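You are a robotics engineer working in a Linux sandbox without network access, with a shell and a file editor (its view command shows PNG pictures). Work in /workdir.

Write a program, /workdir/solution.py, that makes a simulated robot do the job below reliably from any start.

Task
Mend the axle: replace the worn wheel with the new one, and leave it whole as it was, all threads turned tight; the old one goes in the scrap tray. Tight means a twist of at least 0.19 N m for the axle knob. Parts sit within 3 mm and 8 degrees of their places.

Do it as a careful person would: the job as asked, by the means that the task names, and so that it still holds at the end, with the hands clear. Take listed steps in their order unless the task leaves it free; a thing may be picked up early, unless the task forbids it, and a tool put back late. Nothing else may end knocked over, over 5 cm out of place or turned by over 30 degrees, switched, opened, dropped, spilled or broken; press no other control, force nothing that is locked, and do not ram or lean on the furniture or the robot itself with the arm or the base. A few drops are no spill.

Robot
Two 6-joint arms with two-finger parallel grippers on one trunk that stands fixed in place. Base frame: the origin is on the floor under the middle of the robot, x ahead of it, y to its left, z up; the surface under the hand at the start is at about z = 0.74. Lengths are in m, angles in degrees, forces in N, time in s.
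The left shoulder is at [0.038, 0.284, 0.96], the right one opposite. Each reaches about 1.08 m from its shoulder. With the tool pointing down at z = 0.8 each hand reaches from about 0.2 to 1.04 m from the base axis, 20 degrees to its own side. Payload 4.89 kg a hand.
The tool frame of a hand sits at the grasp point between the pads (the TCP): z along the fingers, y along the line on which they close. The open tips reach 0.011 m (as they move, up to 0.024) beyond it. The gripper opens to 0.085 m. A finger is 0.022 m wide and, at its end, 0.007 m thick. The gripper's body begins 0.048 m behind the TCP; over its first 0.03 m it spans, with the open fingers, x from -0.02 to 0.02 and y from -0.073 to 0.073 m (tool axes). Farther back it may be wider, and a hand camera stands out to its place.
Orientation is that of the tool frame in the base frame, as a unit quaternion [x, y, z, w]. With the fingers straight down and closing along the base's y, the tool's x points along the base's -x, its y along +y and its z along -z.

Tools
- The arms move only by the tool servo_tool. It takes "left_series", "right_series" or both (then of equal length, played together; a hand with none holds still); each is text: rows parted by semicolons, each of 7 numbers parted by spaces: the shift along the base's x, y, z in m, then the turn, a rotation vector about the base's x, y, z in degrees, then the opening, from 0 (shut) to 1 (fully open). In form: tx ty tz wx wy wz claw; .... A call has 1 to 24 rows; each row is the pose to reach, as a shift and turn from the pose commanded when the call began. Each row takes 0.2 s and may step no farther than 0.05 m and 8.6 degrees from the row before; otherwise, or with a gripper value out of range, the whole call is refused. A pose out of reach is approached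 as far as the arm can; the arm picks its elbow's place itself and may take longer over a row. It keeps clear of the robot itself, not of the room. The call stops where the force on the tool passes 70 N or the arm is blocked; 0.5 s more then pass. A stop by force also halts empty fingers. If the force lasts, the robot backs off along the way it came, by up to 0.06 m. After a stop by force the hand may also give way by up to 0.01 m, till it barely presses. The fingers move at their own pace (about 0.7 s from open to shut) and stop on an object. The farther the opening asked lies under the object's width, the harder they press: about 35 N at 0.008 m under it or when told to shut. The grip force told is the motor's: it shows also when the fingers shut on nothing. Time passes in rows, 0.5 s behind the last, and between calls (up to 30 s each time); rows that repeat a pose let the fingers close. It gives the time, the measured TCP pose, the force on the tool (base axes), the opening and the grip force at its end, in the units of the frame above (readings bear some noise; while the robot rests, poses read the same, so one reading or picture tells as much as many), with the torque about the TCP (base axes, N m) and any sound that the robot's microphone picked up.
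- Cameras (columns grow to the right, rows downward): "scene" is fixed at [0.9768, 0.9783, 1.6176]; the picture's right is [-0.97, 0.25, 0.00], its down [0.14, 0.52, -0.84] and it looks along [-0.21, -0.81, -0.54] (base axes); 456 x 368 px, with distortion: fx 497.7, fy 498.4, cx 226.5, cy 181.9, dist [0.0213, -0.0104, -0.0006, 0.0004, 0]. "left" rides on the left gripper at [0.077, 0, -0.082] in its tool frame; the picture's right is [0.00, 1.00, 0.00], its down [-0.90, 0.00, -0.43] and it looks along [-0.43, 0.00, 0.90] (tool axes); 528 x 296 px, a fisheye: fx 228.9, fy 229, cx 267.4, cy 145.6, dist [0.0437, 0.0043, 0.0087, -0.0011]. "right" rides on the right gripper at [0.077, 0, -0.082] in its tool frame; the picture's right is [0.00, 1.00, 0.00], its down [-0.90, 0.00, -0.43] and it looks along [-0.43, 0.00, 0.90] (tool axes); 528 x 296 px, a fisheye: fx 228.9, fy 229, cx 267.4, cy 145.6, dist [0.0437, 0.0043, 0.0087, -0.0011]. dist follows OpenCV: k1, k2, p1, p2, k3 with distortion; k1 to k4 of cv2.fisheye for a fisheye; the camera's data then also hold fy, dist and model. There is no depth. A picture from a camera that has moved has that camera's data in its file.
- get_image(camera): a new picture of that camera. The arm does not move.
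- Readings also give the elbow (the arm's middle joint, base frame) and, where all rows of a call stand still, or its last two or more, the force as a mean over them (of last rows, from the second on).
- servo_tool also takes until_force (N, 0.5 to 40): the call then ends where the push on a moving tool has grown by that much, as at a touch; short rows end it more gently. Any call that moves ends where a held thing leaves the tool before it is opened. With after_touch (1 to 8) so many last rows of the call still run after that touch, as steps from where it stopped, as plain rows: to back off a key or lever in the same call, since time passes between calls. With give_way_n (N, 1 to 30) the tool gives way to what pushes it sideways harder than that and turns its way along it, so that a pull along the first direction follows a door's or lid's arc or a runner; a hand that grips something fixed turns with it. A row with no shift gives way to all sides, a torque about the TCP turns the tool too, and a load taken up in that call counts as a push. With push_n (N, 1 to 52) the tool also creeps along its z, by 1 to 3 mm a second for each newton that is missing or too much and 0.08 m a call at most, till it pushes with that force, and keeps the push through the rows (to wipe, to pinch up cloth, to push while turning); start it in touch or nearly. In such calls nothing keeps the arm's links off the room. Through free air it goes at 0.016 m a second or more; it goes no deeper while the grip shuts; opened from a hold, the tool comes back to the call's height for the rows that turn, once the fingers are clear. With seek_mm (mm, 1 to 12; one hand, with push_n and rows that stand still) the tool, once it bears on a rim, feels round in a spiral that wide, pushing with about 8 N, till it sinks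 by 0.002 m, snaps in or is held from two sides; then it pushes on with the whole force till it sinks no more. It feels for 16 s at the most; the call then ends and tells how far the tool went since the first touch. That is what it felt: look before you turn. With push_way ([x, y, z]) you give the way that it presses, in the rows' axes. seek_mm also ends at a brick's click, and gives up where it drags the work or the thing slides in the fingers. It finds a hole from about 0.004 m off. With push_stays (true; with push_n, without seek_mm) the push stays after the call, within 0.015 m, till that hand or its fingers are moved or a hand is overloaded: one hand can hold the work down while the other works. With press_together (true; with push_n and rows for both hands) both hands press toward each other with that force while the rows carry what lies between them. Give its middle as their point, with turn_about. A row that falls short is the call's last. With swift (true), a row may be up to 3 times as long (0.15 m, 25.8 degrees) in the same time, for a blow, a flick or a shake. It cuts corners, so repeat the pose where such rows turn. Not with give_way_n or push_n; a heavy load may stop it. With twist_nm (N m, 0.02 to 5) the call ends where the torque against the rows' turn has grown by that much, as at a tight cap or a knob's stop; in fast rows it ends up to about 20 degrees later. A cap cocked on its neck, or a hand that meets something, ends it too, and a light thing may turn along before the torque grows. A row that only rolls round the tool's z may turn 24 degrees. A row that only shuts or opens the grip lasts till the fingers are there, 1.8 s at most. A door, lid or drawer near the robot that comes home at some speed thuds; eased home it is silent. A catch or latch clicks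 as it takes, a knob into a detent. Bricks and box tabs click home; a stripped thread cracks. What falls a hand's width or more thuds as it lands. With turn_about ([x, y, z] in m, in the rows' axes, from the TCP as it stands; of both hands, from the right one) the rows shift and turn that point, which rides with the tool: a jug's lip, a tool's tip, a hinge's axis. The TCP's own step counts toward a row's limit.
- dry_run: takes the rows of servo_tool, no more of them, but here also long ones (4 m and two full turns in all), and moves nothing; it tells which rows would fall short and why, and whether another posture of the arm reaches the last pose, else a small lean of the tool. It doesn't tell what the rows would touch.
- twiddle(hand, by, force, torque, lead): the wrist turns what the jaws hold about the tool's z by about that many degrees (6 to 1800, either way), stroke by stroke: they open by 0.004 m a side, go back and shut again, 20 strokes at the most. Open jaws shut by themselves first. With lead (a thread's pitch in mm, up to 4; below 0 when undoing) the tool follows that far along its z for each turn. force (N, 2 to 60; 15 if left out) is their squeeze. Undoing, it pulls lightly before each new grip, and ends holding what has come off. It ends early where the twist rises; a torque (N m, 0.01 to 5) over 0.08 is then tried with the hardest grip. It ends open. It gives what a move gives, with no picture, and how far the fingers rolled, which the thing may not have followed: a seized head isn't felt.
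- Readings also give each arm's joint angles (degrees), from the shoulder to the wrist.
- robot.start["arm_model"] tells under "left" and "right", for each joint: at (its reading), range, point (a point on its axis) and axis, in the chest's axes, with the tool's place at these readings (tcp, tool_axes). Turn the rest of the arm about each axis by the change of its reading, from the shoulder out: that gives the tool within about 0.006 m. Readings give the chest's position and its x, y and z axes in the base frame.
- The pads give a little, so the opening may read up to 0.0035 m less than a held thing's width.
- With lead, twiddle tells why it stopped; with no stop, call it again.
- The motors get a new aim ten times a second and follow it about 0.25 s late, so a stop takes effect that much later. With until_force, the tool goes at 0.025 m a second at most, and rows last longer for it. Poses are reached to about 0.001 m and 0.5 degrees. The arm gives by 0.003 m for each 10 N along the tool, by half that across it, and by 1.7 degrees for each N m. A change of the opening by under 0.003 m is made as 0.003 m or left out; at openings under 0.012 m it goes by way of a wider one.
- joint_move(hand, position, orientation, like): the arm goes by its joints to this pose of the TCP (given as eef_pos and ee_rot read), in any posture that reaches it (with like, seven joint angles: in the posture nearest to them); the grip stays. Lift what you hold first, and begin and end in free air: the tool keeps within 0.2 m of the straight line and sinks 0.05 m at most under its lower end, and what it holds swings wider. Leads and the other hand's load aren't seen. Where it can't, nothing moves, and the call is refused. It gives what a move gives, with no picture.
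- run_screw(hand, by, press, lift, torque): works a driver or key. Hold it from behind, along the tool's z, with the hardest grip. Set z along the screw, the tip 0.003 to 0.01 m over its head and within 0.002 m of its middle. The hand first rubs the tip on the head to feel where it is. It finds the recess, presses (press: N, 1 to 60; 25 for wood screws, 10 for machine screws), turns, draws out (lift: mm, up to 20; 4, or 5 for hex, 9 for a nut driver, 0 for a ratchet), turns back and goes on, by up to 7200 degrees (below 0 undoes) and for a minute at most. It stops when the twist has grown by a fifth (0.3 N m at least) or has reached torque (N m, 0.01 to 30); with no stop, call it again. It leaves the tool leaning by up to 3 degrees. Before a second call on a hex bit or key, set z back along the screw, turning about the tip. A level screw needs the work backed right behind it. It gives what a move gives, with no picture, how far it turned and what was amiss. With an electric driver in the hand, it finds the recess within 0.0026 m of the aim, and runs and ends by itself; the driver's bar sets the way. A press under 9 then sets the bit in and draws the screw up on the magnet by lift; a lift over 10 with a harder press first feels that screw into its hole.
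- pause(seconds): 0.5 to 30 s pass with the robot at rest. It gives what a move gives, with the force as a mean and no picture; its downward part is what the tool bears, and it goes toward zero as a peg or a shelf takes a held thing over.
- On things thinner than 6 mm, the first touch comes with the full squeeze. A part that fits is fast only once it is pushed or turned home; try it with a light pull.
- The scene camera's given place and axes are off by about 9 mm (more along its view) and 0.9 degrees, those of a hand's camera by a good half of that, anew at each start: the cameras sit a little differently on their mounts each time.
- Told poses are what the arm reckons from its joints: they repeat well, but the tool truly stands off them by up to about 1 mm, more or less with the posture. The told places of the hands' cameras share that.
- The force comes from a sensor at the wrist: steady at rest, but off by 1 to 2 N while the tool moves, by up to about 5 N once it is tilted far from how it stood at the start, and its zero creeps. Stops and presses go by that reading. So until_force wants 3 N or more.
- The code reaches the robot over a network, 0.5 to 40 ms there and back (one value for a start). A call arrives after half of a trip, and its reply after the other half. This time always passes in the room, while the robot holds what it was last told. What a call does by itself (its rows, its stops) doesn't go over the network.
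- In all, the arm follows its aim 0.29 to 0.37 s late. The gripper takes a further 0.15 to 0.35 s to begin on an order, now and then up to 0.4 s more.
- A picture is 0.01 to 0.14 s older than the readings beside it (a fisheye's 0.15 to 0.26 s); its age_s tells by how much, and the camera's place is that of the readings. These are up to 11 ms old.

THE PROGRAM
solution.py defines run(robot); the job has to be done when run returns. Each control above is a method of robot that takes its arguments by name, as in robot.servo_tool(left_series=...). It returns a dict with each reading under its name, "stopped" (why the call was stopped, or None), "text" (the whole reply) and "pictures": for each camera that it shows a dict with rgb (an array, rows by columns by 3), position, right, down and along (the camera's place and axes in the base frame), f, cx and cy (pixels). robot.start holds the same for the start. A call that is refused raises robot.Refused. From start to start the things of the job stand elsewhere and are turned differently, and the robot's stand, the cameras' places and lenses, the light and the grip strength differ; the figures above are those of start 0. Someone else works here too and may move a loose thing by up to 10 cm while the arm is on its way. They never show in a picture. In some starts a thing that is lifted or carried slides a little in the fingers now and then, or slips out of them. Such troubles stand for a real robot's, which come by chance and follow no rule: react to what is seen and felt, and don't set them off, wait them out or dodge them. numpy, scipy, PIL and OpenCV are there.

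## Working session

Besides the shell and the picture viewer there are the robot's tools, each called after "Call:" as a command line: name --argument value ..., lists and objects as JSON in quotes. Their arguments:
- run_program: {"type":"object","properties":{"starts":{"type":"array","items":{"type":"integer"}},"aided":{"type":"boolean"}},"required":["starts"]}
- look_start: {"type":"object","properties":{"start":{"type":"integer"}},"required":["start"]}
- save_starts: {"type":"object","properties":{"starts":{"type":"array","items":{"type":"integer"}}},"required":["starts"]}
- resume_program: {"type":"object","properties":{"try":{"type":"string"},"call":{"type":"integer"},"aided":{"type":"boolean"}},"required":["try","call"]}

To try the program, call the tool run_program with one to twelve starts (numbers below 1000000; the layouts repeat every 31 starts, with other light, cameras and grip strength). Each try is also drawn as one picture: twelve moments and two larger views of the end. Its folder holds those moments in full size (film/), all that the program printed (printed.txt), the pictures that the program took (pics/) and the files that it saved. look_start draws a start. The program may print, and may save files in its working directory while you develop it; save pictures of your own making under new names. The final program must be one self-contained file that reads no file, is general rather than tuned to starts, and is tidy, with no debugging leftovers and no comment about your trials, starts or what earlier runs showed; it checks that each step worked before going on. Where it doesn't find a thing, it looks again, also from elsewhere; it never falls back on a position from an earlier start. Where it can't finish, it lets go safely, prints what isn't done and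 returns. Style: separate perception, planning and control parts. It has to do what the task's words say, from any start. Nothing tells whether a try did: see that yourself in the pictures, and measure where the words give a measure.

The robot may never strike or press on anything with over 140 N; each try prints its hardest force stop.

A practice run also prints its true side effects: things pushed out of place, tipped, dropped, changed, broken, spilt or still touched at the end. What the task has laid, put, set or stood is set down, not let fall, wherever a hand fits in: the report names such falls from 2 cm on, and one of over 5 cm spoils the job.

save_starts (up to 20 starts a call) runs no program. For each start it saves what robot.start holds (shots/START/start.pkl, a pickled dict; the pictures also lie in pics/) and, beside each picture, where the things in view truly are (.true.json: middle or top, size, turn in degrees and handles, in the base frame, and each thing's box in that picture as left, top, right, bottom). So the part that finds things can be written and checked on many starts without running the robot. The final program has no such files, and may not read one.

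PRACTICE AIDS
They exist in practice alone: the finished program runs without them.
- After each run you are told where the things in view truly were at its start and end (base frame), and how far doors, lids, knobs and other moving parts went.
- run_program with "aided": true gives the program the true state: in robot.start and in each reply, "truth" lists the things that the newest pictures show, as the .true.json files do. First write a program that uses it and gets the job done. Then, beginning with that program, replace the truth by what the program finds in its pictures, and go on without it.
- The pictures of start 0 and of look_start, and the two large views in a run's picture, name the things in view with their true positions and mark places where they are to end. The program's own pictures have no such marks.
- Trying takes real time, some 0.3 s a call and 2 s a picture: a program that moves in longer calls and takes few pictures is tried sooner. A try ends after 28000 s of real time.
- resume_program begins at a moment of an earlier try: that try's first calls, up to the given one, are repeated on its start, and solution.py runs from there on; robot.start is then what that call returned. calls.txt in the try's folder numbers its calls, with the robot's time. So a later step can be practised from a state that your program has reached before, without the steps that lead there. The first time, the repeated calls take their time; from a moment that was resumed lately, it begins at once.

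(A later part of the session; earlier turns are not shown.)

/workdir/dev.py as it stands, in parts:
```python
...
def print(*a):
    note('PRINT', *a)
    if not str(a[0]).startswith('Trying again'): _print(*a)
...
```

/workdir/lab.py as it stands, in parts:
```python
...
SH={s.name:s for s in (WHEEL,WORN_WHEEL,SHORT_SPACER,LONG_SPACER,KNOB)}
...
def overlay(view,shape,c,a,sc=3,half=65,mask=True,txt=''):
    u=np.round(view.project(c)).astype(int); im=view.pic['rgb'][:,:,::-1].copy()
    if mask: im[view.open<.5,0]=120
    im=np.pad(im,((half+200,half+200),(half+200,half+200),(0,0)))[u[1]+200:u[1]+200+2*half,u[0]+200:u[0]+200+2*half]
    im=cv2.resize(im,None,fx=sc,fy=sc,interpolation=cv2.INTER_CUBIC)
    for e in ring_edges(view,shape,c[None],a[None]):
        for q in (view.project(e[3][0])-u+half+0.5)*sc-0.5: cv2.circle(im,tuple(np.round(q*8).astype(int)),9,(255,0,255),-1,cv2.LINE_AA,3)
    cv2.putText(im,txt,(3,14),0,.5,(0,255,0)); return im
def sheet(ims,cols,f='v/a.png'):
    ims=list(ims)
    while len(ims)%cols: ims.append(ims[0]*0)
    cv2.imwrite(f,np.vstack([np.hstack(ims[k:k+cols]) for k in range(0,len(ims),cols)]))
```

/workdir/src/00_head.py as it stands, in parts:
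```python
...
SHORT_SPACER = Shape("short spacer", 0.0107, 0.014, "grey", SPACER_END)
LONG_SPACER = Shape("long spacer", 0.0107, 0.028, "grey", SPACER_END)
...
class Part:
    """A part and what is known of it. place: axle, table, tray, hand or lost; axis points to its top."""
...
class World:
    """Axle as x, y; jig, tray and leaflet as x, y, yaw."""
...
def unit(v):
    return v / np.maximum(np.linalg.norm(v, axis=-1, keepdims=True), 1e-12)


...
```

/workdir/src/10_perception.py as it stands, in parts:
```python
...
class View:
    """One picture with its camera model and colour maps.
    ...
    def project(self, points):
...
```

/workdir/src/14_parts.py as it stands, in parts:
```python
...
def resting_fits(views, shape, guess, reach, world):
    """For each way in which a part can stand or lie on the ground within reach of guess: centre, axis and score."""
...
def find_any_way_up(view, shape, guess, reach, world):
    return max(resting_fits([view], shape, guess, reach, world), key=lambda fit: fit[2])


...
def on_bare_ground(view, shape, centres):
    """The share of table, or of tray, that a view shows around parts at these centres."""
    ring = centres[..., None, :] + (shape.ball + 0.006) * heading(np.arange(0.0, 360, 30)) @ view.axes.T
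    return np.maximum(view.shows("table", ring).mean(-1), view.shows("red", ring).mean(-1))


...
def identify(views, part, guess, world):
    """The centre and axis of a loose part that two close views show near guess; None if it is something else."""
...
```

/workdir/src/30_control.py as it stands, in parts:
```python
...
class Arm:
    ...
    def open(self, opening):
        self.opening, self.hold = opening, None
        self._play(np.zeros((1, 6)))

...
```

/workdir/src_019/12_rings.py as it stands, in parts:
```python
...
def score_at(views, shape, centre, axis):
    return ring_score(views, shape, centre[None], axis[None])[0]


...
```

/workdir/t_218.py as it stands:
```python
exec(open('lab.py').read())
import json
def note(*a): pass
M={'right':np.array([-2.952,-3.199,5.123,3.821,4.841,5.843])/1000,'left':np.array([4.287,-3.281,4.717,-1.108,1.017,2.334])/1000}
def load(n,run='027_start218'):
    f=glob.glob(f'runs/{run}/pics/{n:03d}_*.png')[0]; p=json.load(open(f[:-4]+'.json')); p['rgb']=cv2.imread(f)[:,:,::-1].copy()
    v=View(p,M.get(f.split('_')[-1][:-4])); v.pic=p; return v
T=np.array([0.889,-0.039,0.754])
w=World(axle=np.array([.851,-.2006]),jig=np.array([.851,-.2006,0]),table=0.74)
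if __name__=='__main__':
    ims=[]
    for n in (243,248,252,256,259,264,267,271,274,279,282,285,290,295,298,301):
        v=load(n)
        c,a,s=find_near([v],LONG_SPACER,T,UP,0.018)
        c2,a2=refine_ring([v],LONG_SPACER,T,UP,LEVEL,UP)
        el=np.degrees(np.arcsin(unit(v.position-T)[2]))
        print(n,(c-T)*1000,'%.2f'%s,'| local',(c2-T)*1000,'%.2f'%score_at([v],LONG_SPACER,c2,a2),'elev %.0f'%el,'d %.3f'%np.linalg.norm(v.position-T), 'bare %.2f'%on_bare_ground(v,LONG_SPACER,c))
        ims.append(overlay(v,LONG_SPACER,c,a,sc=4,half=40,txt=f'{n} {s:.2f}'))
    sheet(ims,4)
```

View /workdir/v/a.png

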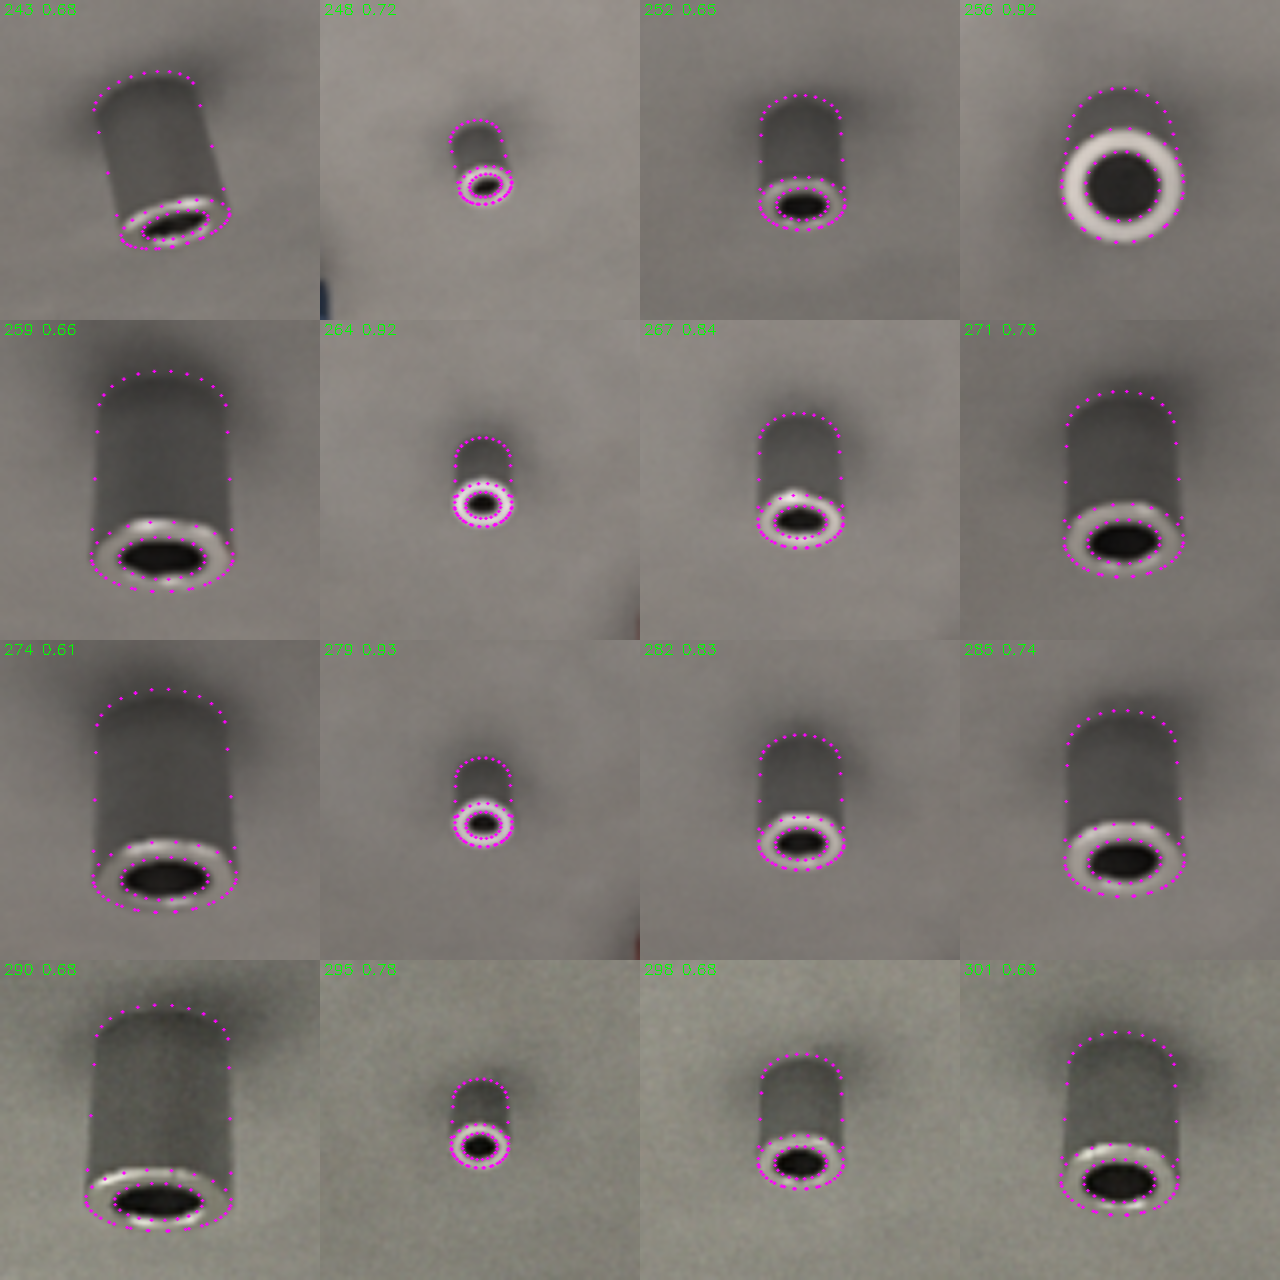

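```bash
cd /workdir && cat > t_218b.py <<'E'
exec(open('t_218.py').read().split("if __name__")[0])
def note(*a): print('    ',*a)
part=Part(LONG_SPACER,0.09,'lost',T.copy()); w.parts=[part]
for a,b in ((252,256),(267,271),(282,285),(298,301)):
    vs=[load(a),load(b)]
    c,ax,s=find_any_way_up(vs[0],LONG_SPACER,T,0.024,w)
    print(a,b,'first',c,ax,s)
    print(' ->',identify(vs,part,c,w))
E
python3 t_218b.py; cat t_id.py
```

```text
252 256 first [ 0.8873 -0.0388  0.754 ] [0. 0. 1.] 0.6487514925683118
     convincing? long spacer [ 0.8895 -0.0403  0.754 ] [0. 0. 1.] 0.5827701232138487 [np.float64(1.0), np.float64(1.0)]
     convincing? long spacer [ 0.8827 -0.0405  0.7507] [0.4487 0.8937 0.    ] 0.4922851300097027 [np.float64(1.0), np.float64(1.0)]
 -> (array([ 0.8827, -0.0405,  0.7507]), array([0.4487, 0.8937, 0.    ]))
267 271 first [ 0.8892 -0.041   0.754 ] [0. 0. 1.] 0.8420799502671068
     convincing? long spacer [ 0.8895 -0.0399  0.754 ] [0. 0. 1.] 0.697263293981388 [np.float64(1.0), np.float64(1.0)]
     convincing? long spacer [ 0.8867 -0.0378  0.7525] [ 0.2388 -0.1597  0.9579] 0.7148410354838809 [np.float64(1.0), np.float64(1.0)]
     convincing? long spacer [ 0.8872 -0.0381  0.7507] [-0.8372  0.5469  0.    ] 0.33912295681327115 [np.float64(1.0), np.float64(1.0)]
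 -> (array([ 0.8872, -0.0381,  0.7507]), array([-0.8372,  0.5469,  0.    ]))
282 285 first [ 0.8891 -0.0411  0.754 ] [0. 0. 1.] 0.8314312689636038
     convincing? long spacer [ 0.8894 -0.0401  0.754 ] [0. 0. 1.] 0.7004070423904114 [np.float64(1.0), np.float64(1.0)]
     convincing? long spacer [ 0.8867 -0.0378  0.7526] [ 0.231  -0.1751  0.9571] 0.7040307943071124 [np.float64(1.0), np.float64(1.0)]
     convincing? long spacer [ 0.887  -0.0385  0.7507] [-0.8293  0.5587  0.    ] 0.3442847246656267 [np.float64(1.0), np.float64(1.0)]
 -> (array([ 0.887 , -0.0385,  0.7507]), array([-0.8293,  0.5587,  0.    ]))
298 301 first [ 0.8878 -0.0404  0.754 ] [0. 0. 1.] 0.6812487260508532
     convincing? long spacer [ 0.8882 -0.0412  0.754 ] [0. 0. 1.] 0.6250840318090011 [np.float64(1.0), np.float64(1.0)]
     convincing? long spacer [ 0.8861 -0.0408  0.7524] [ 0.2347 -0.0189  0.9719] 0.6600958559474978 [np.float64(1.0), np.float64(1.0)]
     convincing? long spacer [ 0.8815 -0.041   0.7507] [0.4616 0.8871 0.    ] 0.25108952357728714 [np.float64(1.0), np.float64(1.0)]
 -> None
from lab import *
import os
LOG=[]
def note(*a): LOG.append(a)
import lab; lab.note=note
ims=[]
for run in sys.argv[2:]:
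    L=pickle.load(open(f'runs/{run}/log.pkl','rb'))
    for h,call,args,res in pickle.load(open(f'runs/{run}/got.pkl','rb')):
        if h=='find_any_way_up' and isinstance(args[0],list) and len(args[0])==2: vs,name,guess,w=args[0],args[1],args[2],args[4]
        elif h=='identify': vs,name,guess,w=args[0],args[1]['shape'],args[2],args[3]
        else: continue
        vs=[mkview(a) for a in vs]; w=mkworld(w)
        part=next(p for p in w.parts if p.place=='lost' and p.shape.name==name)
        LOG.clear(); t=time.time(); r=identify(vs,part,guess,w); t=time.time()-t
        T=min((x for x in L[call][2]['truth'] if 'centre' in x),key=lambda x:np.linalg.norm(np.array(x['centre'])-guess))
        d=np.linalg.norm(np.array(T['centre'])-guess)
        print(run[-2:],call,name,'| truth',T['name'],'d %.0f z %.3f tilt %d'%(d*1000,T['centre'][2],T['tilt']),'|',None if r is None else 'err %.1f tilt %.0f'%(1000*np.linalg.norm(r[0]-T['centre']),np.degrees(np.arccos(r[1][2]))),'|',' '.join('%.0f:%.2f/%.1f'%(np.degrees(np.arccos(min(a[3][2],1))),a[4],min(a[5])) for a in LOG),flush=True)
```

```bash
cd /workdir && ls runs/*/got.pkl | tr '\n' ' '; echo; ls runs/*/log.pkl | wc -l; cat t_moved.py
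```

```text
runs/012_start5/got.pkl runs/013_start39/got.pkl runs/013_start52/got.pkl runs/013_start54/got.pkl runs/015_start52/got.pkl runs/016_start63/got.pkl runs/016_start65/got.pkl runs/016_start68/got.pkl runs/016_start69/got.pkl runs/016_start72/got.pkl runs/016_start73/got.pkl runs/017_start83/got.pkl runs/018_start85/got.pkl runs/018_start88/got.pkl runs/018_start90/got.pkl runs/018_start92/got.pkl 
50
"""things that jump while no hand is near, in aided runs"""
import pickle,sys,numpy as np
np.set_printoptions(precision=3,suppress=True)
for run in sys.argv[1:]:
    l=pickle.load(open(f'{run}/log.pkl','rb')); prev=None; state=None
    for n,(name,kw,r) in enumerate(l):
        ps=state
        if 'left_eef_pos' in r: state=r
        if 'truth' not in r: continue
        cur=[(t['name'],np.array(t['centre']),t['tilt']) for t in r['truth'] if 'centre' in t]
        if prev and name!='get_image':
            for (a,p,_),(b,q,ti) in zip(prev,cur):
                hands=[np.array(s[k+'_eef_pos']) for s in (ps,state) for k in ('left','right')]
                if a==b and np.linalg.norm(p-q)>0.004 and min(np.linalg.norm(h-q) for h in hands[2:])>0.035:
                    print(run,n,a,p,'->',q,'tilt',ti,'hands',*hands)
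        prev=cur
```

```bash
cd /workdir && for r in runs/*/log.pkl; do d=$(dirname $r); n=$(grep -c "convincing" $d/notes.txt 2>/dev/null); [ "${n:-0}" -gt 0 ] && echo $d $n; done; time python3 t_id.py 0 016_start63 016_start65 016_start68 016_start69 016_start72 016_start73 017_start83 018_start85 018_start88 018_start90 018_start92 2>&1 | grep -i "^.. [0-9]* .* spacer |" 
```

```text
runs/019_start100 5
runs/019_start101 5
runs/019_start109 5
runs/019_start114 5
runs/019_start116 4
runs/019_start122 4
runs/019_start93 3
runs/019_start94 3
runs/019_start95 4
runs/019_start96 4
runs/028_start218 1
68 181 long spacer | truth long spacer d 2 z 0.754 tilt 0 | err 5.2 tilt 90 | 0:0.56/1.0 3:0.61/1.0 90:0.40/1.0
85 122 short spacer | truth wheel d 4 z 0.749 tilt 0 | None | 
85 247 short spacer | truth wheel d 12 z 0.749 tilt 0 | None | 
85 344 short spacer | truth worn wheel d 499 z 0.753 tilt 0 | None | 90:0.20/0.2 81:0.25/0.2 0:0.24/0.3
85 421 short spacer | truth worn wheel d 458 z 0.753 tilt 0 | None | 90:0.17/0.2 42:0.22/0.2 0:0.30/0.2
85 431 short spacer | truth worn wheel d 69 z 0.753 tilt 0 | None | 90:0.53/0.5 87:0.42/0.5 0:0.34/0.5
85 445 short spacer | truth worn wheel d 58 z 0.753 tilt 0 | None | 79:0.57/0.5 90:0.37/0.5 0:0.24/0.6
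85 455 short spacer | truth scrap tray d 393 z 0.755 tilt 0 | None | 90:0.07/0.4 0:0.18/0.3
85 462 short spacer | truth worn wheel d 76 z 0.753 tilt 0 | None | 46:0.50/0.5 90:0.34/0.5 0:0.23/0.6
85 471 short spacer | truth short spacer d 3 z 0.750 tilt 90 | err 4.4 tilt 90 | 0:0.57/1.0 90:0.52/1.0
85 488 short spacer | truth short spacer d 7 z 0.750 tilt 90 | err 6.5 tilt 90 | 90:0.42/1.0
85 498 short spacer | truth short spacer d 7 z 0.750 tilt 90 | err 5.9 tilt 90 | 0:0.56/1.0 10:0.57/1.0 90:0.41/1.0
85 515 short spacer | truth short spacer d 7 z 0.750 tilt 90 | err 6.2 tilt 90 | 0:0.49/1.0 90:0.41/1.0
85 532 short spacer | truth short spacer d 7 z 0.750 tilt 90 | err 6.2 tilt 90 | 90:0.41/1.0
85 542 short spacer | truth short spacer d 6 z 0.750 tilt 90 | err 9.3 tilt 90 | 0:0.55/1.0 90:0.52/1.0
85 559 short spacer | truth short spacer d 7 z 0.750 tilt 90 | err 1.8 tilt 90 | 90:0.47/1.0
90 262 long spacer | truth short spacer d 15 z 0.747 tilt 0 | None | 77:0.51/0.7 90:0.17/0.9 0:0.09/1.0
90 294 long spacer | truth long spacer d 42 z 0.782 tilt 0 | None | 1:0.65/0.4 0:0.12/0.5 90:0.40/0.4
90 304 long spacer | truth wheel d 7 z 0.749 tilt 0 | None | 
90 315 long spacer | truth short spacer d 16 z 0.747 tilt 0 | None | 51:0.61/0.9 90:0.20/0.9 0:0.09/1.0
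90 330 long spacer | truth short spacer d 9 z 0.747 tilt 0 | err 6.4 tilt 90 | 90:0.50/1.0
90 346 long spacer | truth long spacer d 42 z 0.782 tilt 0 | None | 3:0.69/0.4 90:0.37/0.5 0:0.14/0.5
90 356 long spacer | truth wheel d 7 z 0.749 tilt 0 | None | 
90 367 long spacer | truth short spacer d 16 z 0.747 tilt 0 | None | 79:0.50/0.9 90:0.20/0.9 0:0.09/1.0
real	1m9.577s
user	1m8.939s
sys	0m0.709s
```

```bash
cd /workdir && cat > t_sp.py <<'E'
"""collect hand views of spacers on the table, with truth"""
from lab import *
import os,re
out=[]
for f in sorted(glob.glob('runs/*/log.pkl')):
    d=os.path.dirname(f)
    if not os.path.exists(d+'/notes.txt'): txt=open(d+'/printed.txt').read()
    else: txt=open(d+'/notes.txt').read()
    M={}
    for m in re.finditer(r'calibrated (left|right) \[([^\]]*)\]',txt): M[m[1]]=np.array(m[2].split(),float)/1000
    L=pickle.load(open(f,'rb')); n0=len(out)
    for n,(name,kw,r) in enumerate(L):
        if name!='get_image' or 'truth' not in r or kw['camera'] not in M: continue
        p=r['pictures'][kw['camera']]; v=View(p,M[kw['camera']])
        for t in r['truth']:
            if 'spacer' in t['name'] and 'centre' in t and t['centre'][2]<0.757:
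                c=np.array(t['centre']); dist=np.linalg.norm(c-v.position); u=v.project(c)
                if dist<0.27 and 25<u[1]<200 and 60<u[0]<470:
                    out.append((d[5:],n,t,p,M[kw['camera']]))
    print(d,len(out)-n0,list(M),flush=True)
pickle.dump(out,open('sp.pkl','wb'))
print(len(out),out[0][2])
E
python3 t_sp.py | tail -52 | awk '{printf "%s; ", $0} END{print ""}'; ls -la sp.pkl
```

```text
runs/012_start5 0 ['left']; runs/013_start39 5 ['right', 'left']; runs/013_start52 6 ['left', 'right']; runs/013_start54 4 ['right', 'left']; runs/014_start52 0 ['left']; runs/015_start52 0 ['left']; runs/016_start62 4 ['right']; runs/016_start63 12 ['right', 'left']; runs/016_start64 2 ['right', 'left']; runs/016_start65 2 ['left']; runs/016_start66 4 ['left']; runs/016_start67 2 ['left']; runs/016_start68 5 ['left']; runs/016_start69 2 ['left']; runs/016_start70 2 ['right', 'left']; runs/016_start71 4 ['left']; runs/016_start72 4 ['left']; runs/016_start73 6 ['left']; runs/017_start72 4 ['left']; runs/017_start74 3 ['left']; runs/017_start75 3 ['left']; runs/017_start76 2 ['left']; runs/017_start77 2 ['left']; runs/017_start78 2 ['right', 'left']; runs/017_start79 2 ['left']; runs/017_start80 4 ['right', 'left']; runs/017_start81 6 ['right', 'left']; runs/017_start82 2 ['left']; runs/017_start83 5 ['left', 'right']; runs/017_start84 2 ['right', 'left']; runs/018_start85 19 ['right', 'left']; runs/018_start86 4 ['left']; runs/018_start87 3 ['left']; runs/018_start88 5 ['left']; runs/018_start89 3 ['left']; runs/018_start90 21 ['right', 'left']; runs/018_start91 0 ['right']; runs/018_start92 30 ['left']; runs/019_start100 7 ['left', 'right']; runs/019_start101 8 ['right', 'left']; runs/019_start109 5 ['right', 'left']; runs/019_start114 5 ['left', 'right'];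 runs/019_start116 6 ['right', 'left']; runs/019_start122 0 ['right', 'left']; runs/019_start93 2 ['right', 'left']; runs/019_start94 2 ['right', 'left']; runs/019_start95 2 ['right', 'left']; runs/019_start96 2 ['left', 'right']; runs/021_start209 0 []; runs/028_start218 5 ['right', 'left']; 230 {'name': 'long spacer', 'centre': [0.976, -0.15, 0.754], 'size': [0.022, 0.022, 0.028], 'yaw': 97.0, 'tilt': 0, 'foot_top_z': [0.74, 0.768]}; 
-rw-r--r-- 1 agent agent 104244116 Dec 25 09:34 sp.pkl
```

```bash
cd /workdir && cat > t_sp2.py <<'E'
from lab import *
S=pickle.load(open('sp.pkl','rb')); w=World(axle=np.array([2,2.]),jig=np.array([2,2,0.]),table=0.74)
R=[]; ims=[]
for d,n,t,p,M in S:
    v=View(p,M); v.pic=p; c=np.array(t['centre']); sh=SH[t['name']]; ot=SHORT_SPACER if sh is LONG_SPACER else LONG_SPACER
    el=np.degrees(np.arcsin(unit(v.position-c)[2]))
    f=resting_fits([v],sh,c,0.008,w)
    R.append((sh is LONG_SPACER,t['tilt'],el,np.linalg.norm(v.position-c),f[0][2],f[1][2],1000*np.linalg.norm(f[0][0]-c),1000*np.linalg.norm(f[1][0]-c),on_bare_ground(v,sh,c)))
    if t['tilt']>45: ims.append(overlay(v,sh,f[1][0],f[1][1],sc=3,half=35,txt='%s %d e%.0f %.2f/%.2f'%(d[-2:],n,el,f[0][2],f[1][2])))
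R=np.array(R); np.save('sp_R.npy',R); sheet(ims[:48],8)
for lg in (1,0):
  for ly in (0,1):
    for lo,hi in ((0,35),(35,45),(45,55),(55,65),(65,90)):
        k=(R[:,0]==lg)&((R[:,1]>45)==ly)&(R[:,2]>=lo)&(R[:,2]<hi)&(R[:,8]>0.8)
        if k.any(): print('long' if lg else 'short','lying' if ly else 'upright',lo,hi,k.sum(),'up',np.percentile(R[k,4],[0,10,50,100]).round(2),'lie',np.percentile(R[k,5],[0,50,100]).round(2),'diff',np.percentile(R[k,4]-R[k,5],[0,50,100]).round(2))
E
time python3 t_sp2.py
```

```text
long upright 0 35 9 up [0.68 0.72 0.88 0.92] lie [0.5  0.59 0.65] diff [0.14 0.25 0.36]
long upright 35 45 44 up [0.61 0.63 0.82 0.95] lie [0.38 0.52 0.61] diff [0.09 0.32 0.46]
long upright 45 55 2 up [0.94 0.94 0.95 0.96] lie [0.57 0.57 0.58] diff [0.36 0.38 0.39]
long upright 55 65 1 up [0.88 0.88 0.88 0.88] lie [0.46 0.46 0.46] diff [0.41 0.41 0.41]
long upright 65 90 2 up [0.9  0.9  0.93 0.95] lie [0.65 0.65 0.66] diff [0.24 0.27 0.3 ]
long lying 35 45 11 up [0.26 0.27 0.28 0.47] lie [0.58 0.6  0.63] diff [-0.35 -0.32 -0.13]
short upright 0 35 33 up [0.65 0.68 0.71 0.94] lie [0.41 0.47 0.7 ] diff [0.19 0.25 0.4 ]
short upright 35 45 24 up [0.65 0.69 0.95 0.97] lie [0.5  0.7  0.85] diff [0.04 0.15 0.38]
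short upright 45 55 5 up [0.82 0.84 0.94 0.96] lie [0.72 0.79 0.83] diff [0.08 0.14 0.18]
short upright 55 65 40 up [0.79 0.86 0.92 0.96] lie [0.59 0.67 0.77] diff [0.18 0.25 0.31]
short upright 65 90 5 up [0.91 0.92 0.94 0.95] lie [0.63 0.65 0.72] diff [0.23 0.3  0.32]
short lying 35 45 18 up [0.42 0.47 0.52 0.67] lie [0.52 0.56 0.64] diff [-0.1  -0.05  0.08]
real	0m28.854s
user	0m28.619s
sys	0m0.543s
```

View /workdir/v/a.png

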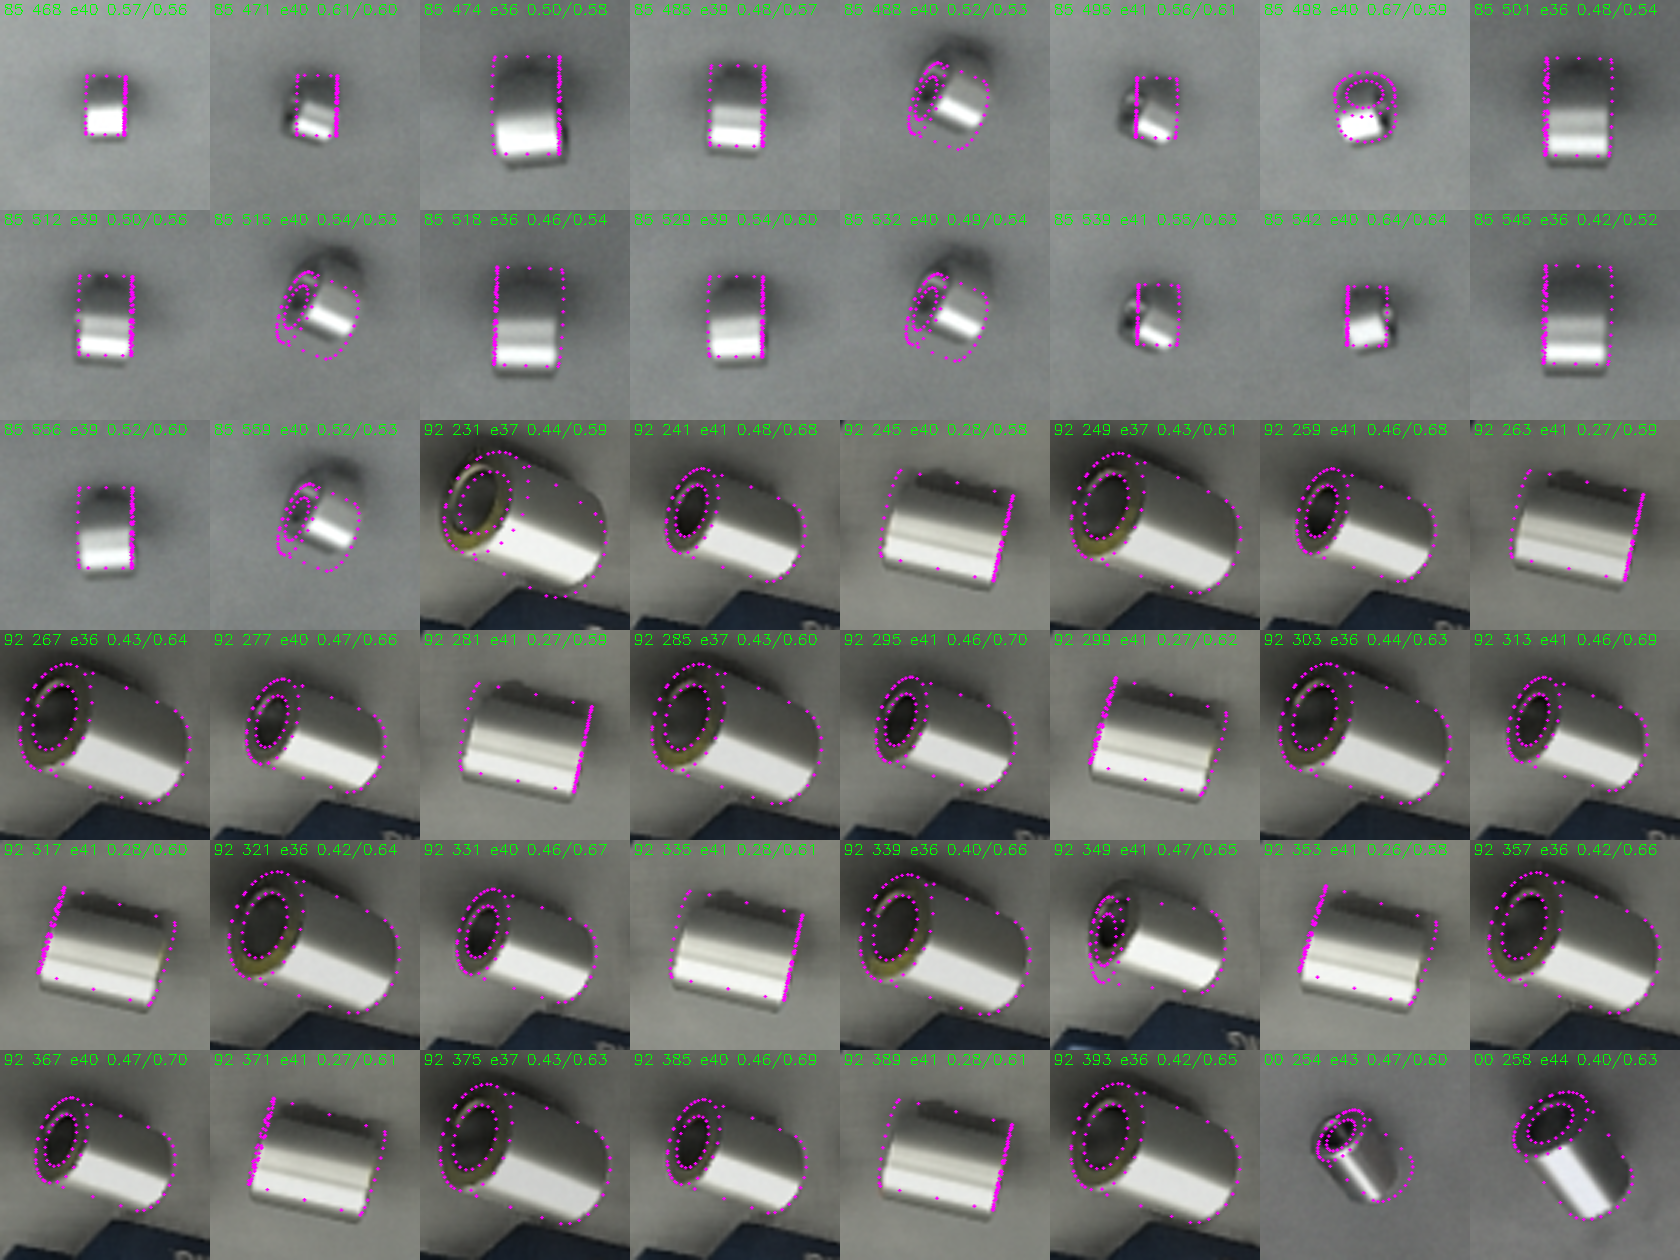

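```bash
cd /workdir && cp -r src src_028 && cat > t_sp3.py <<'E'
from lab import *
import itertools
S=pickle.load(open('sp.pkl','rb')); w=World(axle=np.array([2,2.]),jig=np.array([2,2,0.]),table=0.74)
G={}
for d,n,t,p,M in S: G.setdefault((d,t['name'],tuple(np.round(t['centre'],3))),[]).append((n,t,p,M))
rng=np.random.default_rng(0); R=[]
def show(tag,vs,sh,c,tilt):
    ot=SHORT_SPACER if sh is LONG_SPACER else LONG_SPACER
    el=[np.degrees(np.arcsin(unit(v.position-c)[2])) for v in vs]
    row=[]
    for s in sh,ot:
        g=find_any_way_up(vs[0],s,c,0.012,w)[0]
        f=resting_fits(vs,s,g,0.015,w)
        row+= [f[0][2],f[1][2]]+[min(score_at([v],s,*x[:2]) for v in vs) for x in f]
    print(tag,sh.name[:5],'tilt',tilt,'el %.0f %.0f'%tuple(el),'| own joint up %.2f lie %.2f min %.2f %.2f | rival joint up %.2f lie %.2f min %.2f %.2f'%tuple(row),flush=True)
for (d,name,c),L in G.items():
    c=np.array(c); vs=[View(p,M) for n,t,p,M in L]
    prs=[(i,j) for i,j in itertools.combinations(range(len(vs)),2) if unit(vs[i].position-c)@unit(vs[j].position-c)<np.cos(np.radians(25))]
    for k in rng.permutation(len(prs))[:3]:
        i,j=prs[k]; show(d[-7:],[vs[i],vs[j]],SH[name],c,L[0][1]['tilt'])
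exec(open('t_218.py').read().split("if __name__")[0])
for a,b in ((252,256),(267,271),(282,285),(298,301),(259,290)): show('218',[load(a),load(b)],LONG_SPACER,T,0)
E
time python3 t_sp3.py | sort -k2,4
```

```text
218 long  tilt 0 el 34 30 | own joint up 0.65 lie 0.40 min 0.63 0.28 | rival joint up 0.42 lie 0.38 min 0.12 0.25
218 long  tilt 0 el 41 40 | own joint up 0.66 lie 0.39 min 0.63 0.25 | rival joint up 0.45 lie 0.41 min 0.19 0.37
218 long  tilt 0 el 41 41 | own joint up 0.74 lie 0.43 min 0.70 0.34 | rival joint up 0.43 lie 0.40 min 0.42 0.21
218 long  tilt 0 el 41 41 | own joint up 0.75 lie 0.42 min 0.70 0.34 | rival joint up 0.44 lie 0.40 min 0.42 0.22
218 long  tilt 0 el 41 71 | own joint up 0.75 lie 0.49 min 0.58 0.49 | rival joint up 0.56 lie 0.55 min 0.45 0.41
start39 long  tilt 0 el 30 37 | own joint up 0.56 lie 0.37 min 0.49 0.30 | rival joint up 0.47 lie 0.46 min 0.24 0.41
start63 long  tilt 0 el 51 36 | own joint up 0.93 lie 0.43 min 0.93 0.33 | rival joint up 0.53 lie 0.56 min 0.28 0.52
start63 long  tilt 0 el 51 51 | own joint up 0.95 lie 0.57 min 0.94 0.39 | rival joint up 0.54 lie 0.64 min 0.23 0.53
start63 long  tilt 0 el 77 51 | own joint up 0.96 lie 0.52 min 0.95 0.44 | rival joint up 0.66 lie 0.66 min 0.32 0.55
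start68 long  tilt 0 el 32 41 | own joint up 0.77 lie 0.50 min 0.63 0.45 | rival joint up 0.44 lie 0.46 min 0.12 0.35
start68 long  tilt 0 el 40 41 | own joint up 0.77 lie 0.47 min 0.62 0.40 | rival joint up 0.46 lie 0.41 min 0.20 0.30
start68 long  tilt 0 el 41 35 | own joint up 0.75 lie 0.38 min 0.63 0.26 | rival joint up 0.41 lie 0.43 min 0.39 0.35
start73 long  tilt 0 el 35 29 | own joint up 0.92 lie 0.43 min 0.91 0.24 | rival joint up 0.56 lie 0.46 min 0.24 0.40
start73 long  tilt 0 el 35 56 | own joint up 0.91 lie 0.39 min 0.91 0.24 | rival joint up 0.39 lie 0.44 min 0.07 0.33
start73 long  tilt 0 el 56 25 | own joint up 0.85 lie 0.49 min 0.79 0.48 | rival joint up 0.44 lie 0.55 min 0.17 0.53
start74 long  tilt 0 el 28 38 | own joint up 0.69 lie 0.39 min 0.56 0.21 | rival joint up 0.48 lie 0.46 min 0.40 0.41
tart116 long  tilt 0 el 40 36 | own joint up 0.91 lie 0.42 min 0.91 0.37 | rival joint up 0.52 lie 0.55 min 0.24 0.52
tart116 long  tilt 0 el 44 60 | own joint up 0.91 lie 0.41 min 0.87 0.26 | rival joint up 0.57 lie 0.44 min 0.34 0.29
tart116 long  tilt 0 el 60 74 | own joint up 0.87 lie 0.47 min 0.85 0.47 | rival joint up 0.58 lie 0.56 min 0.22 0.48
start92 long  tilt 90 el 37 40 | own joint up 0.39 lie 0.50 min 0.34 0.43 | rival joint up 0.48 lie 0.47 min 0.43 0.47
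start92 long  tilt 90 el 40 37 | own joint up 0.40 lie 0.51 min 0.34 0.41 | rival joint up 0.48 lie 0.45 min 0.43 0.43
start92 long  tilt 90 el 41 36 | own joint up 0.40 lie 0.58 min 0.36 0.51 | rival joint up 0.48 lie 0.46 min 0.43 0.43
start92 long  tilt 90 el 41 36 | own joint up 0.40 lie 0.59 min 0.35 0.53 | rival joint up 0.48 lie 0.44 min 0.43 0.41
start92 long  tilt 90 el 41 40 | own joint up 0.39 lie 0.61 min 0.34 0.58 | rival joint up 0.49 lie 0.55 min 0.45 0.52
start92 long  tilt 90 el 41 41 | own joint up 0.40 lie 0.60 min 0.36 0.52 | rival joint up 0.48 lie 0.55 min 0.44 0.53
tart100 long  tilt 90 el 43 44 | own joint up 0.34 lie 0.65 min 0.27 0.63 | rival joint up 0.47 lie 0.57 min 0.42 0.47
start52 short tilt 0 el 25 63 | own joint up 0.72 lie 0.46 min 0.55 0.27 | rival joint up 0.37 lie 0.46 min 0.10 0.28
start52 short tilt 0 el 25 63 | own joint up 0.73 lie 0.47 min 0.57 0.31 | rival joint up 0.38 lie 0.49 min 0.30 0.34
start62 short tilt 0 el 22 63 | own joint up 0.70 lie 0.43 min 0.62 0.26 | rival joint up 0.34 lie 0.43 min 0.13 0.28
start62 short tilt 0 el 22 63 | own joint up 0.71 lie 0.43 min 0.63 0.28 | rival joint up 0.35 lie 0.44 min 0.14 0.29
start63 short tilt 0 el 25 42 | own joint up 0.82 lie 0.45 min 0.69 0.40 | rival joint up 0.30 lie 0.42 min 0.09 0.40
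start63 short tilt 0 el 37 63 | own joint up 0.92 lie 0.58 min 0.89 0.47 | rival joint up 0.45 lie 0.41 min 0.10 0.31
start63 short tilt 0 el 38 42 | own joint up 0.87 lie 0.64 min 0.83 0.48 | rival joint up 0.21 lie 0.64 min 0.20 0.48
start66 short tilt 0 el 35 64 | own joint up 0.78 lie 0.48 min 0.68 0.37 | rival joint up 0.20 lie 0.45 min 0.13 0.35
start66 short tilt 0 el 35 64 | own joint up 0.80 lie 0.46 min 0.73 0.35 | rival joint up 0.38 lie 0.46 min 0.27 0.35
start71 short tilt 0 el 25 63 | own joint up 0.77 lie 0.47 min 0.64 0.31 | rival joint up 0.35 lie 0.46 min 0.08 0.31
start71 short tilt 0 el 26 63 | own joint up 0.76 lie 0.46 min 0.62 0.28 | rival joint up 0.36 lie 0.45 min 0.08 0.30
start72 short tilt 0 el 24 64 | own joint up 0.60 lie 0.54 min 0.24 0.54 | rival joint up 0.33 lie 0.50 min 0.29 0.48
start72 short tilt 0 el 24 64 | own joint up 0.74 lie 0.53 min 0.53 0.44 | rival joint up 0.36 lie 0.52 min 0.36 0.40
start72 short tilt 0 el 24 64 | own joint up 0.86 lie 0.53 min 0.76 0.39 | rival joint up 0.27 lie 0.61 min 0.20 0.60
start72 short tilt 0 el 24 64 | own joint up 0.89 lie 0.55 min 0.82 0.45 | rival joint up 0.52 lie 0.55 min 0.22 0.46
start80 short tilt 0 el 22 64 | own joint up 0.72 lie 0.45 min 0.55 0.25 | rival joint up 0.40 lie 0.46 min 0.15 0.27
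start80 short tilt 0 el 23 64 | own joint up 0.69 lie 0.48 min 0.48 0.31 | rival joint up 0.42 lie 0.49 min 0.17 0.36
start81 short tilt 0 el 24 63 | own joint up 0.79 lie 0.52 min 0.63 0.36 | rival joint up 0.51 lie 0.52 min 0.20 0.36
start81 short tilt 0 el 34 24 | own joint up 0.77 lie 0.45 min 0.64 0.31 | rival joint up 0.28 lie 0.45 min 0.12 0.31
start81 short tilt 0 el 34 63 | own joint up 0.91 lie 0.56 min 0.87 0.44 | rival joint up 0.44 lie 0.55 min 0.07 0.43
start83 short tilt 0 el 24 63 | own joint up 0.73 lie 0.43 min 0.62 0.28 | rival joint up 0.34 lie 0.45 min 0.11 0.30
start83 short tilt 0 el 45 24 | own joint up 0.64 lie 0.47 min 0.60 0.40 | rival joint up 0.25 lie 0.39 min 0.03 0.21
start83 short tilt 0 el 45 63 | own joint up 0.75 lie 0.55 min 0.67 0.50 | rival joint up 0.30 lie 0.39 min 0.09 0.37
start86 short tilt 0 el 25 64 | own joint up 0.59 lie 0.51 min 0.30 0.43 | rival joint up 0.44 lie 0.50 min 0.22 0.38
start86 short tilt 0 el 25 64 | own joint up 0.79 lie 0.52 min 0.68 0.38 | rival joint up 0.34 lie 0.52 min 0.18 0.40
start87 short tilt 0 el 27 64 | own joint up 0.79 lie 0.48 min 0.65 0.35 | rival joint up 0.35 lie 0.49 min 0.13 0.34
start88 short tilt 0 el 20 62 | own joint up 0.69 lie 0.55 min 0.45 0.41 | rival joint up 0.48 lie 0.55 min 0.37 0.42
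start88 short tilt 0 el 32 20 | own joint up 0.66 lie 0.42 min 0.59 0.32 | rival joint up 0.34 lie 0.40 min 0.08 0.37
start88 short tilt 0 el 38 20 | own joint up 0.68 lie 0.57 min 0.42 0.36 | rival joint up 0.57 lie 0.46 min 0.34 0.38
start89 short tilt 0 el 23 64 | own joint up 0.77 lie 0.52 min 0.67 0.38 | rival joint up 0.42 lie 0.50 min 0.17 0.38
start90 short tilt 0 el 39 40 | own joint up 0.79 lie 0.53 min 0.62 0.34 | rival joint up 0.20 lie 0.56 min 0.16 0.32
start90 short tilt 0 el 40 42 | own joint up 0.81 lie 0.58 min 0.67 0.34 | rival joint up 0.21 lie 0.58 min 0.16 0.36
start90 short tilt 0 el 40 44 | own joint up 0.96 lie 0.69 min 0.95 0.54 | rival joint up 0.44 lie 0.50 min 0.13 0.19
start90 short tilt 0 el 41 40 | own joint up 0.95 lie 0.65 min 0.94 0.53 | rival joint up 0.41 lie 0.49 min 0.09 0.17
start90 short tilt 0 el 61 41 | own joint up 0.95 lie 0.65 min 0.95 0.54 | rival joint up 0.47 lie 0.62 min 0.09 0.54
start90 short tilt 0 el 61 44 | own joint up 0.95 lie 0.71 min 0.95 0.67 | rival joint up 0.53 lie 0.69 min 0.21 0.65
start92 short tilt 0 el 44 29 | own joint up 0.81 lie 0.52 min 0.67 0.27 | rival joint up 0.44 lie 0.44 min 0.05 0.36
tart100 short tilt 0 el 29 38 | own joint up 0.96 lie 0.59 min 0.95 0.47 | rival joint up 0.20 lie 0.59 min 0.20 0.47
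tart100 short tilt 0 el 36 65 | own joint up 0.93 lie 0.53 min 0.89 0.50 | rival joint up 0.27 lie 0.57 min 0.23 0.54
tart100 short tilt 0 el 38 65 | own joint up 0.93 lie 0.60 min 0.89 0.50 | rival joint up 0.26 lie 0.64 min 0.20 0.60
tart101 short tilt 0 el 29 64 | own joint up 0.73 lie 0.47 min 0.57 0.31 | rival joint up 0.37 lie 0.43 min 0.08 0.22
tart101 short tilt 0 el 51 32 | own joint up 0.92 lie 0.63 min 0.88 0.46 | rival joint up 0.51 lie 0.43 min 0.20 0.41
tart101 short tilt 0 el 51 56 | own joint up 0.97 lie 0.69 min 0.96 0.62 | rival joint up 0.52 lie 0.49 min 0.23 0.48
tart109 short tilt 0 el 20 42 | own joint up 0.66 lie 0.47 min 0.61 0.28 | rival joint up 0.44 lie 0.40 min 0.33 0.29
tart109 short tilt 0 el 20 64 | own joint up 0.73 lie 0.46 min 0.54 0.26 | rival joint up 0.48 lie 0.46 min 0.17 0.28
tart109 short tilt 0 el 42 64 | own joint up 0.79 lie 0.56 min 0.65 0.47 | rival joint up 0.48 lie 0.54 min 0.15 0.47
tart114 short tilt 0 el 22 29 | own joint up 0.70 lie 0.44 min 0.66 0.43 | rival joint up 0.34 lie 0.40 min 0.03 0.33
tart114 short tilt 0 el 29 22 | own joint up 0.69 lie 0.44 min 0.64 0.43 | rival joint up 0.19 lie 0.42 min 0.18 0.40
tart114 short tilt 0 el 29 63 | own joint up 0.84 lie 0.54 min 0.77 0.45 | rival joint up 0.38 lie 0.48 min 0.06 0.48
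tart218 short tilt 0 el 35 62 | own joint up 0.94 lie 0.56 min 0.93 0.42 | rival joint up 0.41 lie 0.51 min 0.06 0.49
tart218 short tilt 0 el 35 62 | own joint up 0.94 lie 0.58 min 0.93 0.49 | rival joint up 0.42 lie 0.50 min 0.06 0.49
start85 short tilt 90 el 39 40 | own joint up 0.50 lie 0.52 min 0.49 0.47 | rival joint up 0.30 lie 0.41 min 0.29 0.40
start85 short tilt 90 el 40 36 | own joint up 0.47 lie 0.46 min 0.42 0.45 | rival joint up 0.26 lie 0.39 min 0.21 0.38
start85 short tilt 90 el 40 36 | own joint up 0.55 lie 0.53 min 0.50 0.48 | rival joint up 0.24 lie 0.43 min 0.15 0.38
start85 short tilt 90 el 40 40 | own joint up 0.58 lie 0.48 min 0.49 0.43 | rival joint up 0.32 lie 0.42 min 0.14 0.30
start85 short tilt 90 el 40 40 | own joint up 0.60 lie 0.50 min 0.52 0.41 | rival joint up 0.29 lie 0.45 min 0.12 0.40
start85 short tilt 90 el 41 36 | own joint up 0.47 lie 0.52 min 0.47 0.48 | rival joint up 0.31 lie 0.43 min 0.28 0.42
real	1m20.658s
user	1m19.491s
sys	0m0.458s
```

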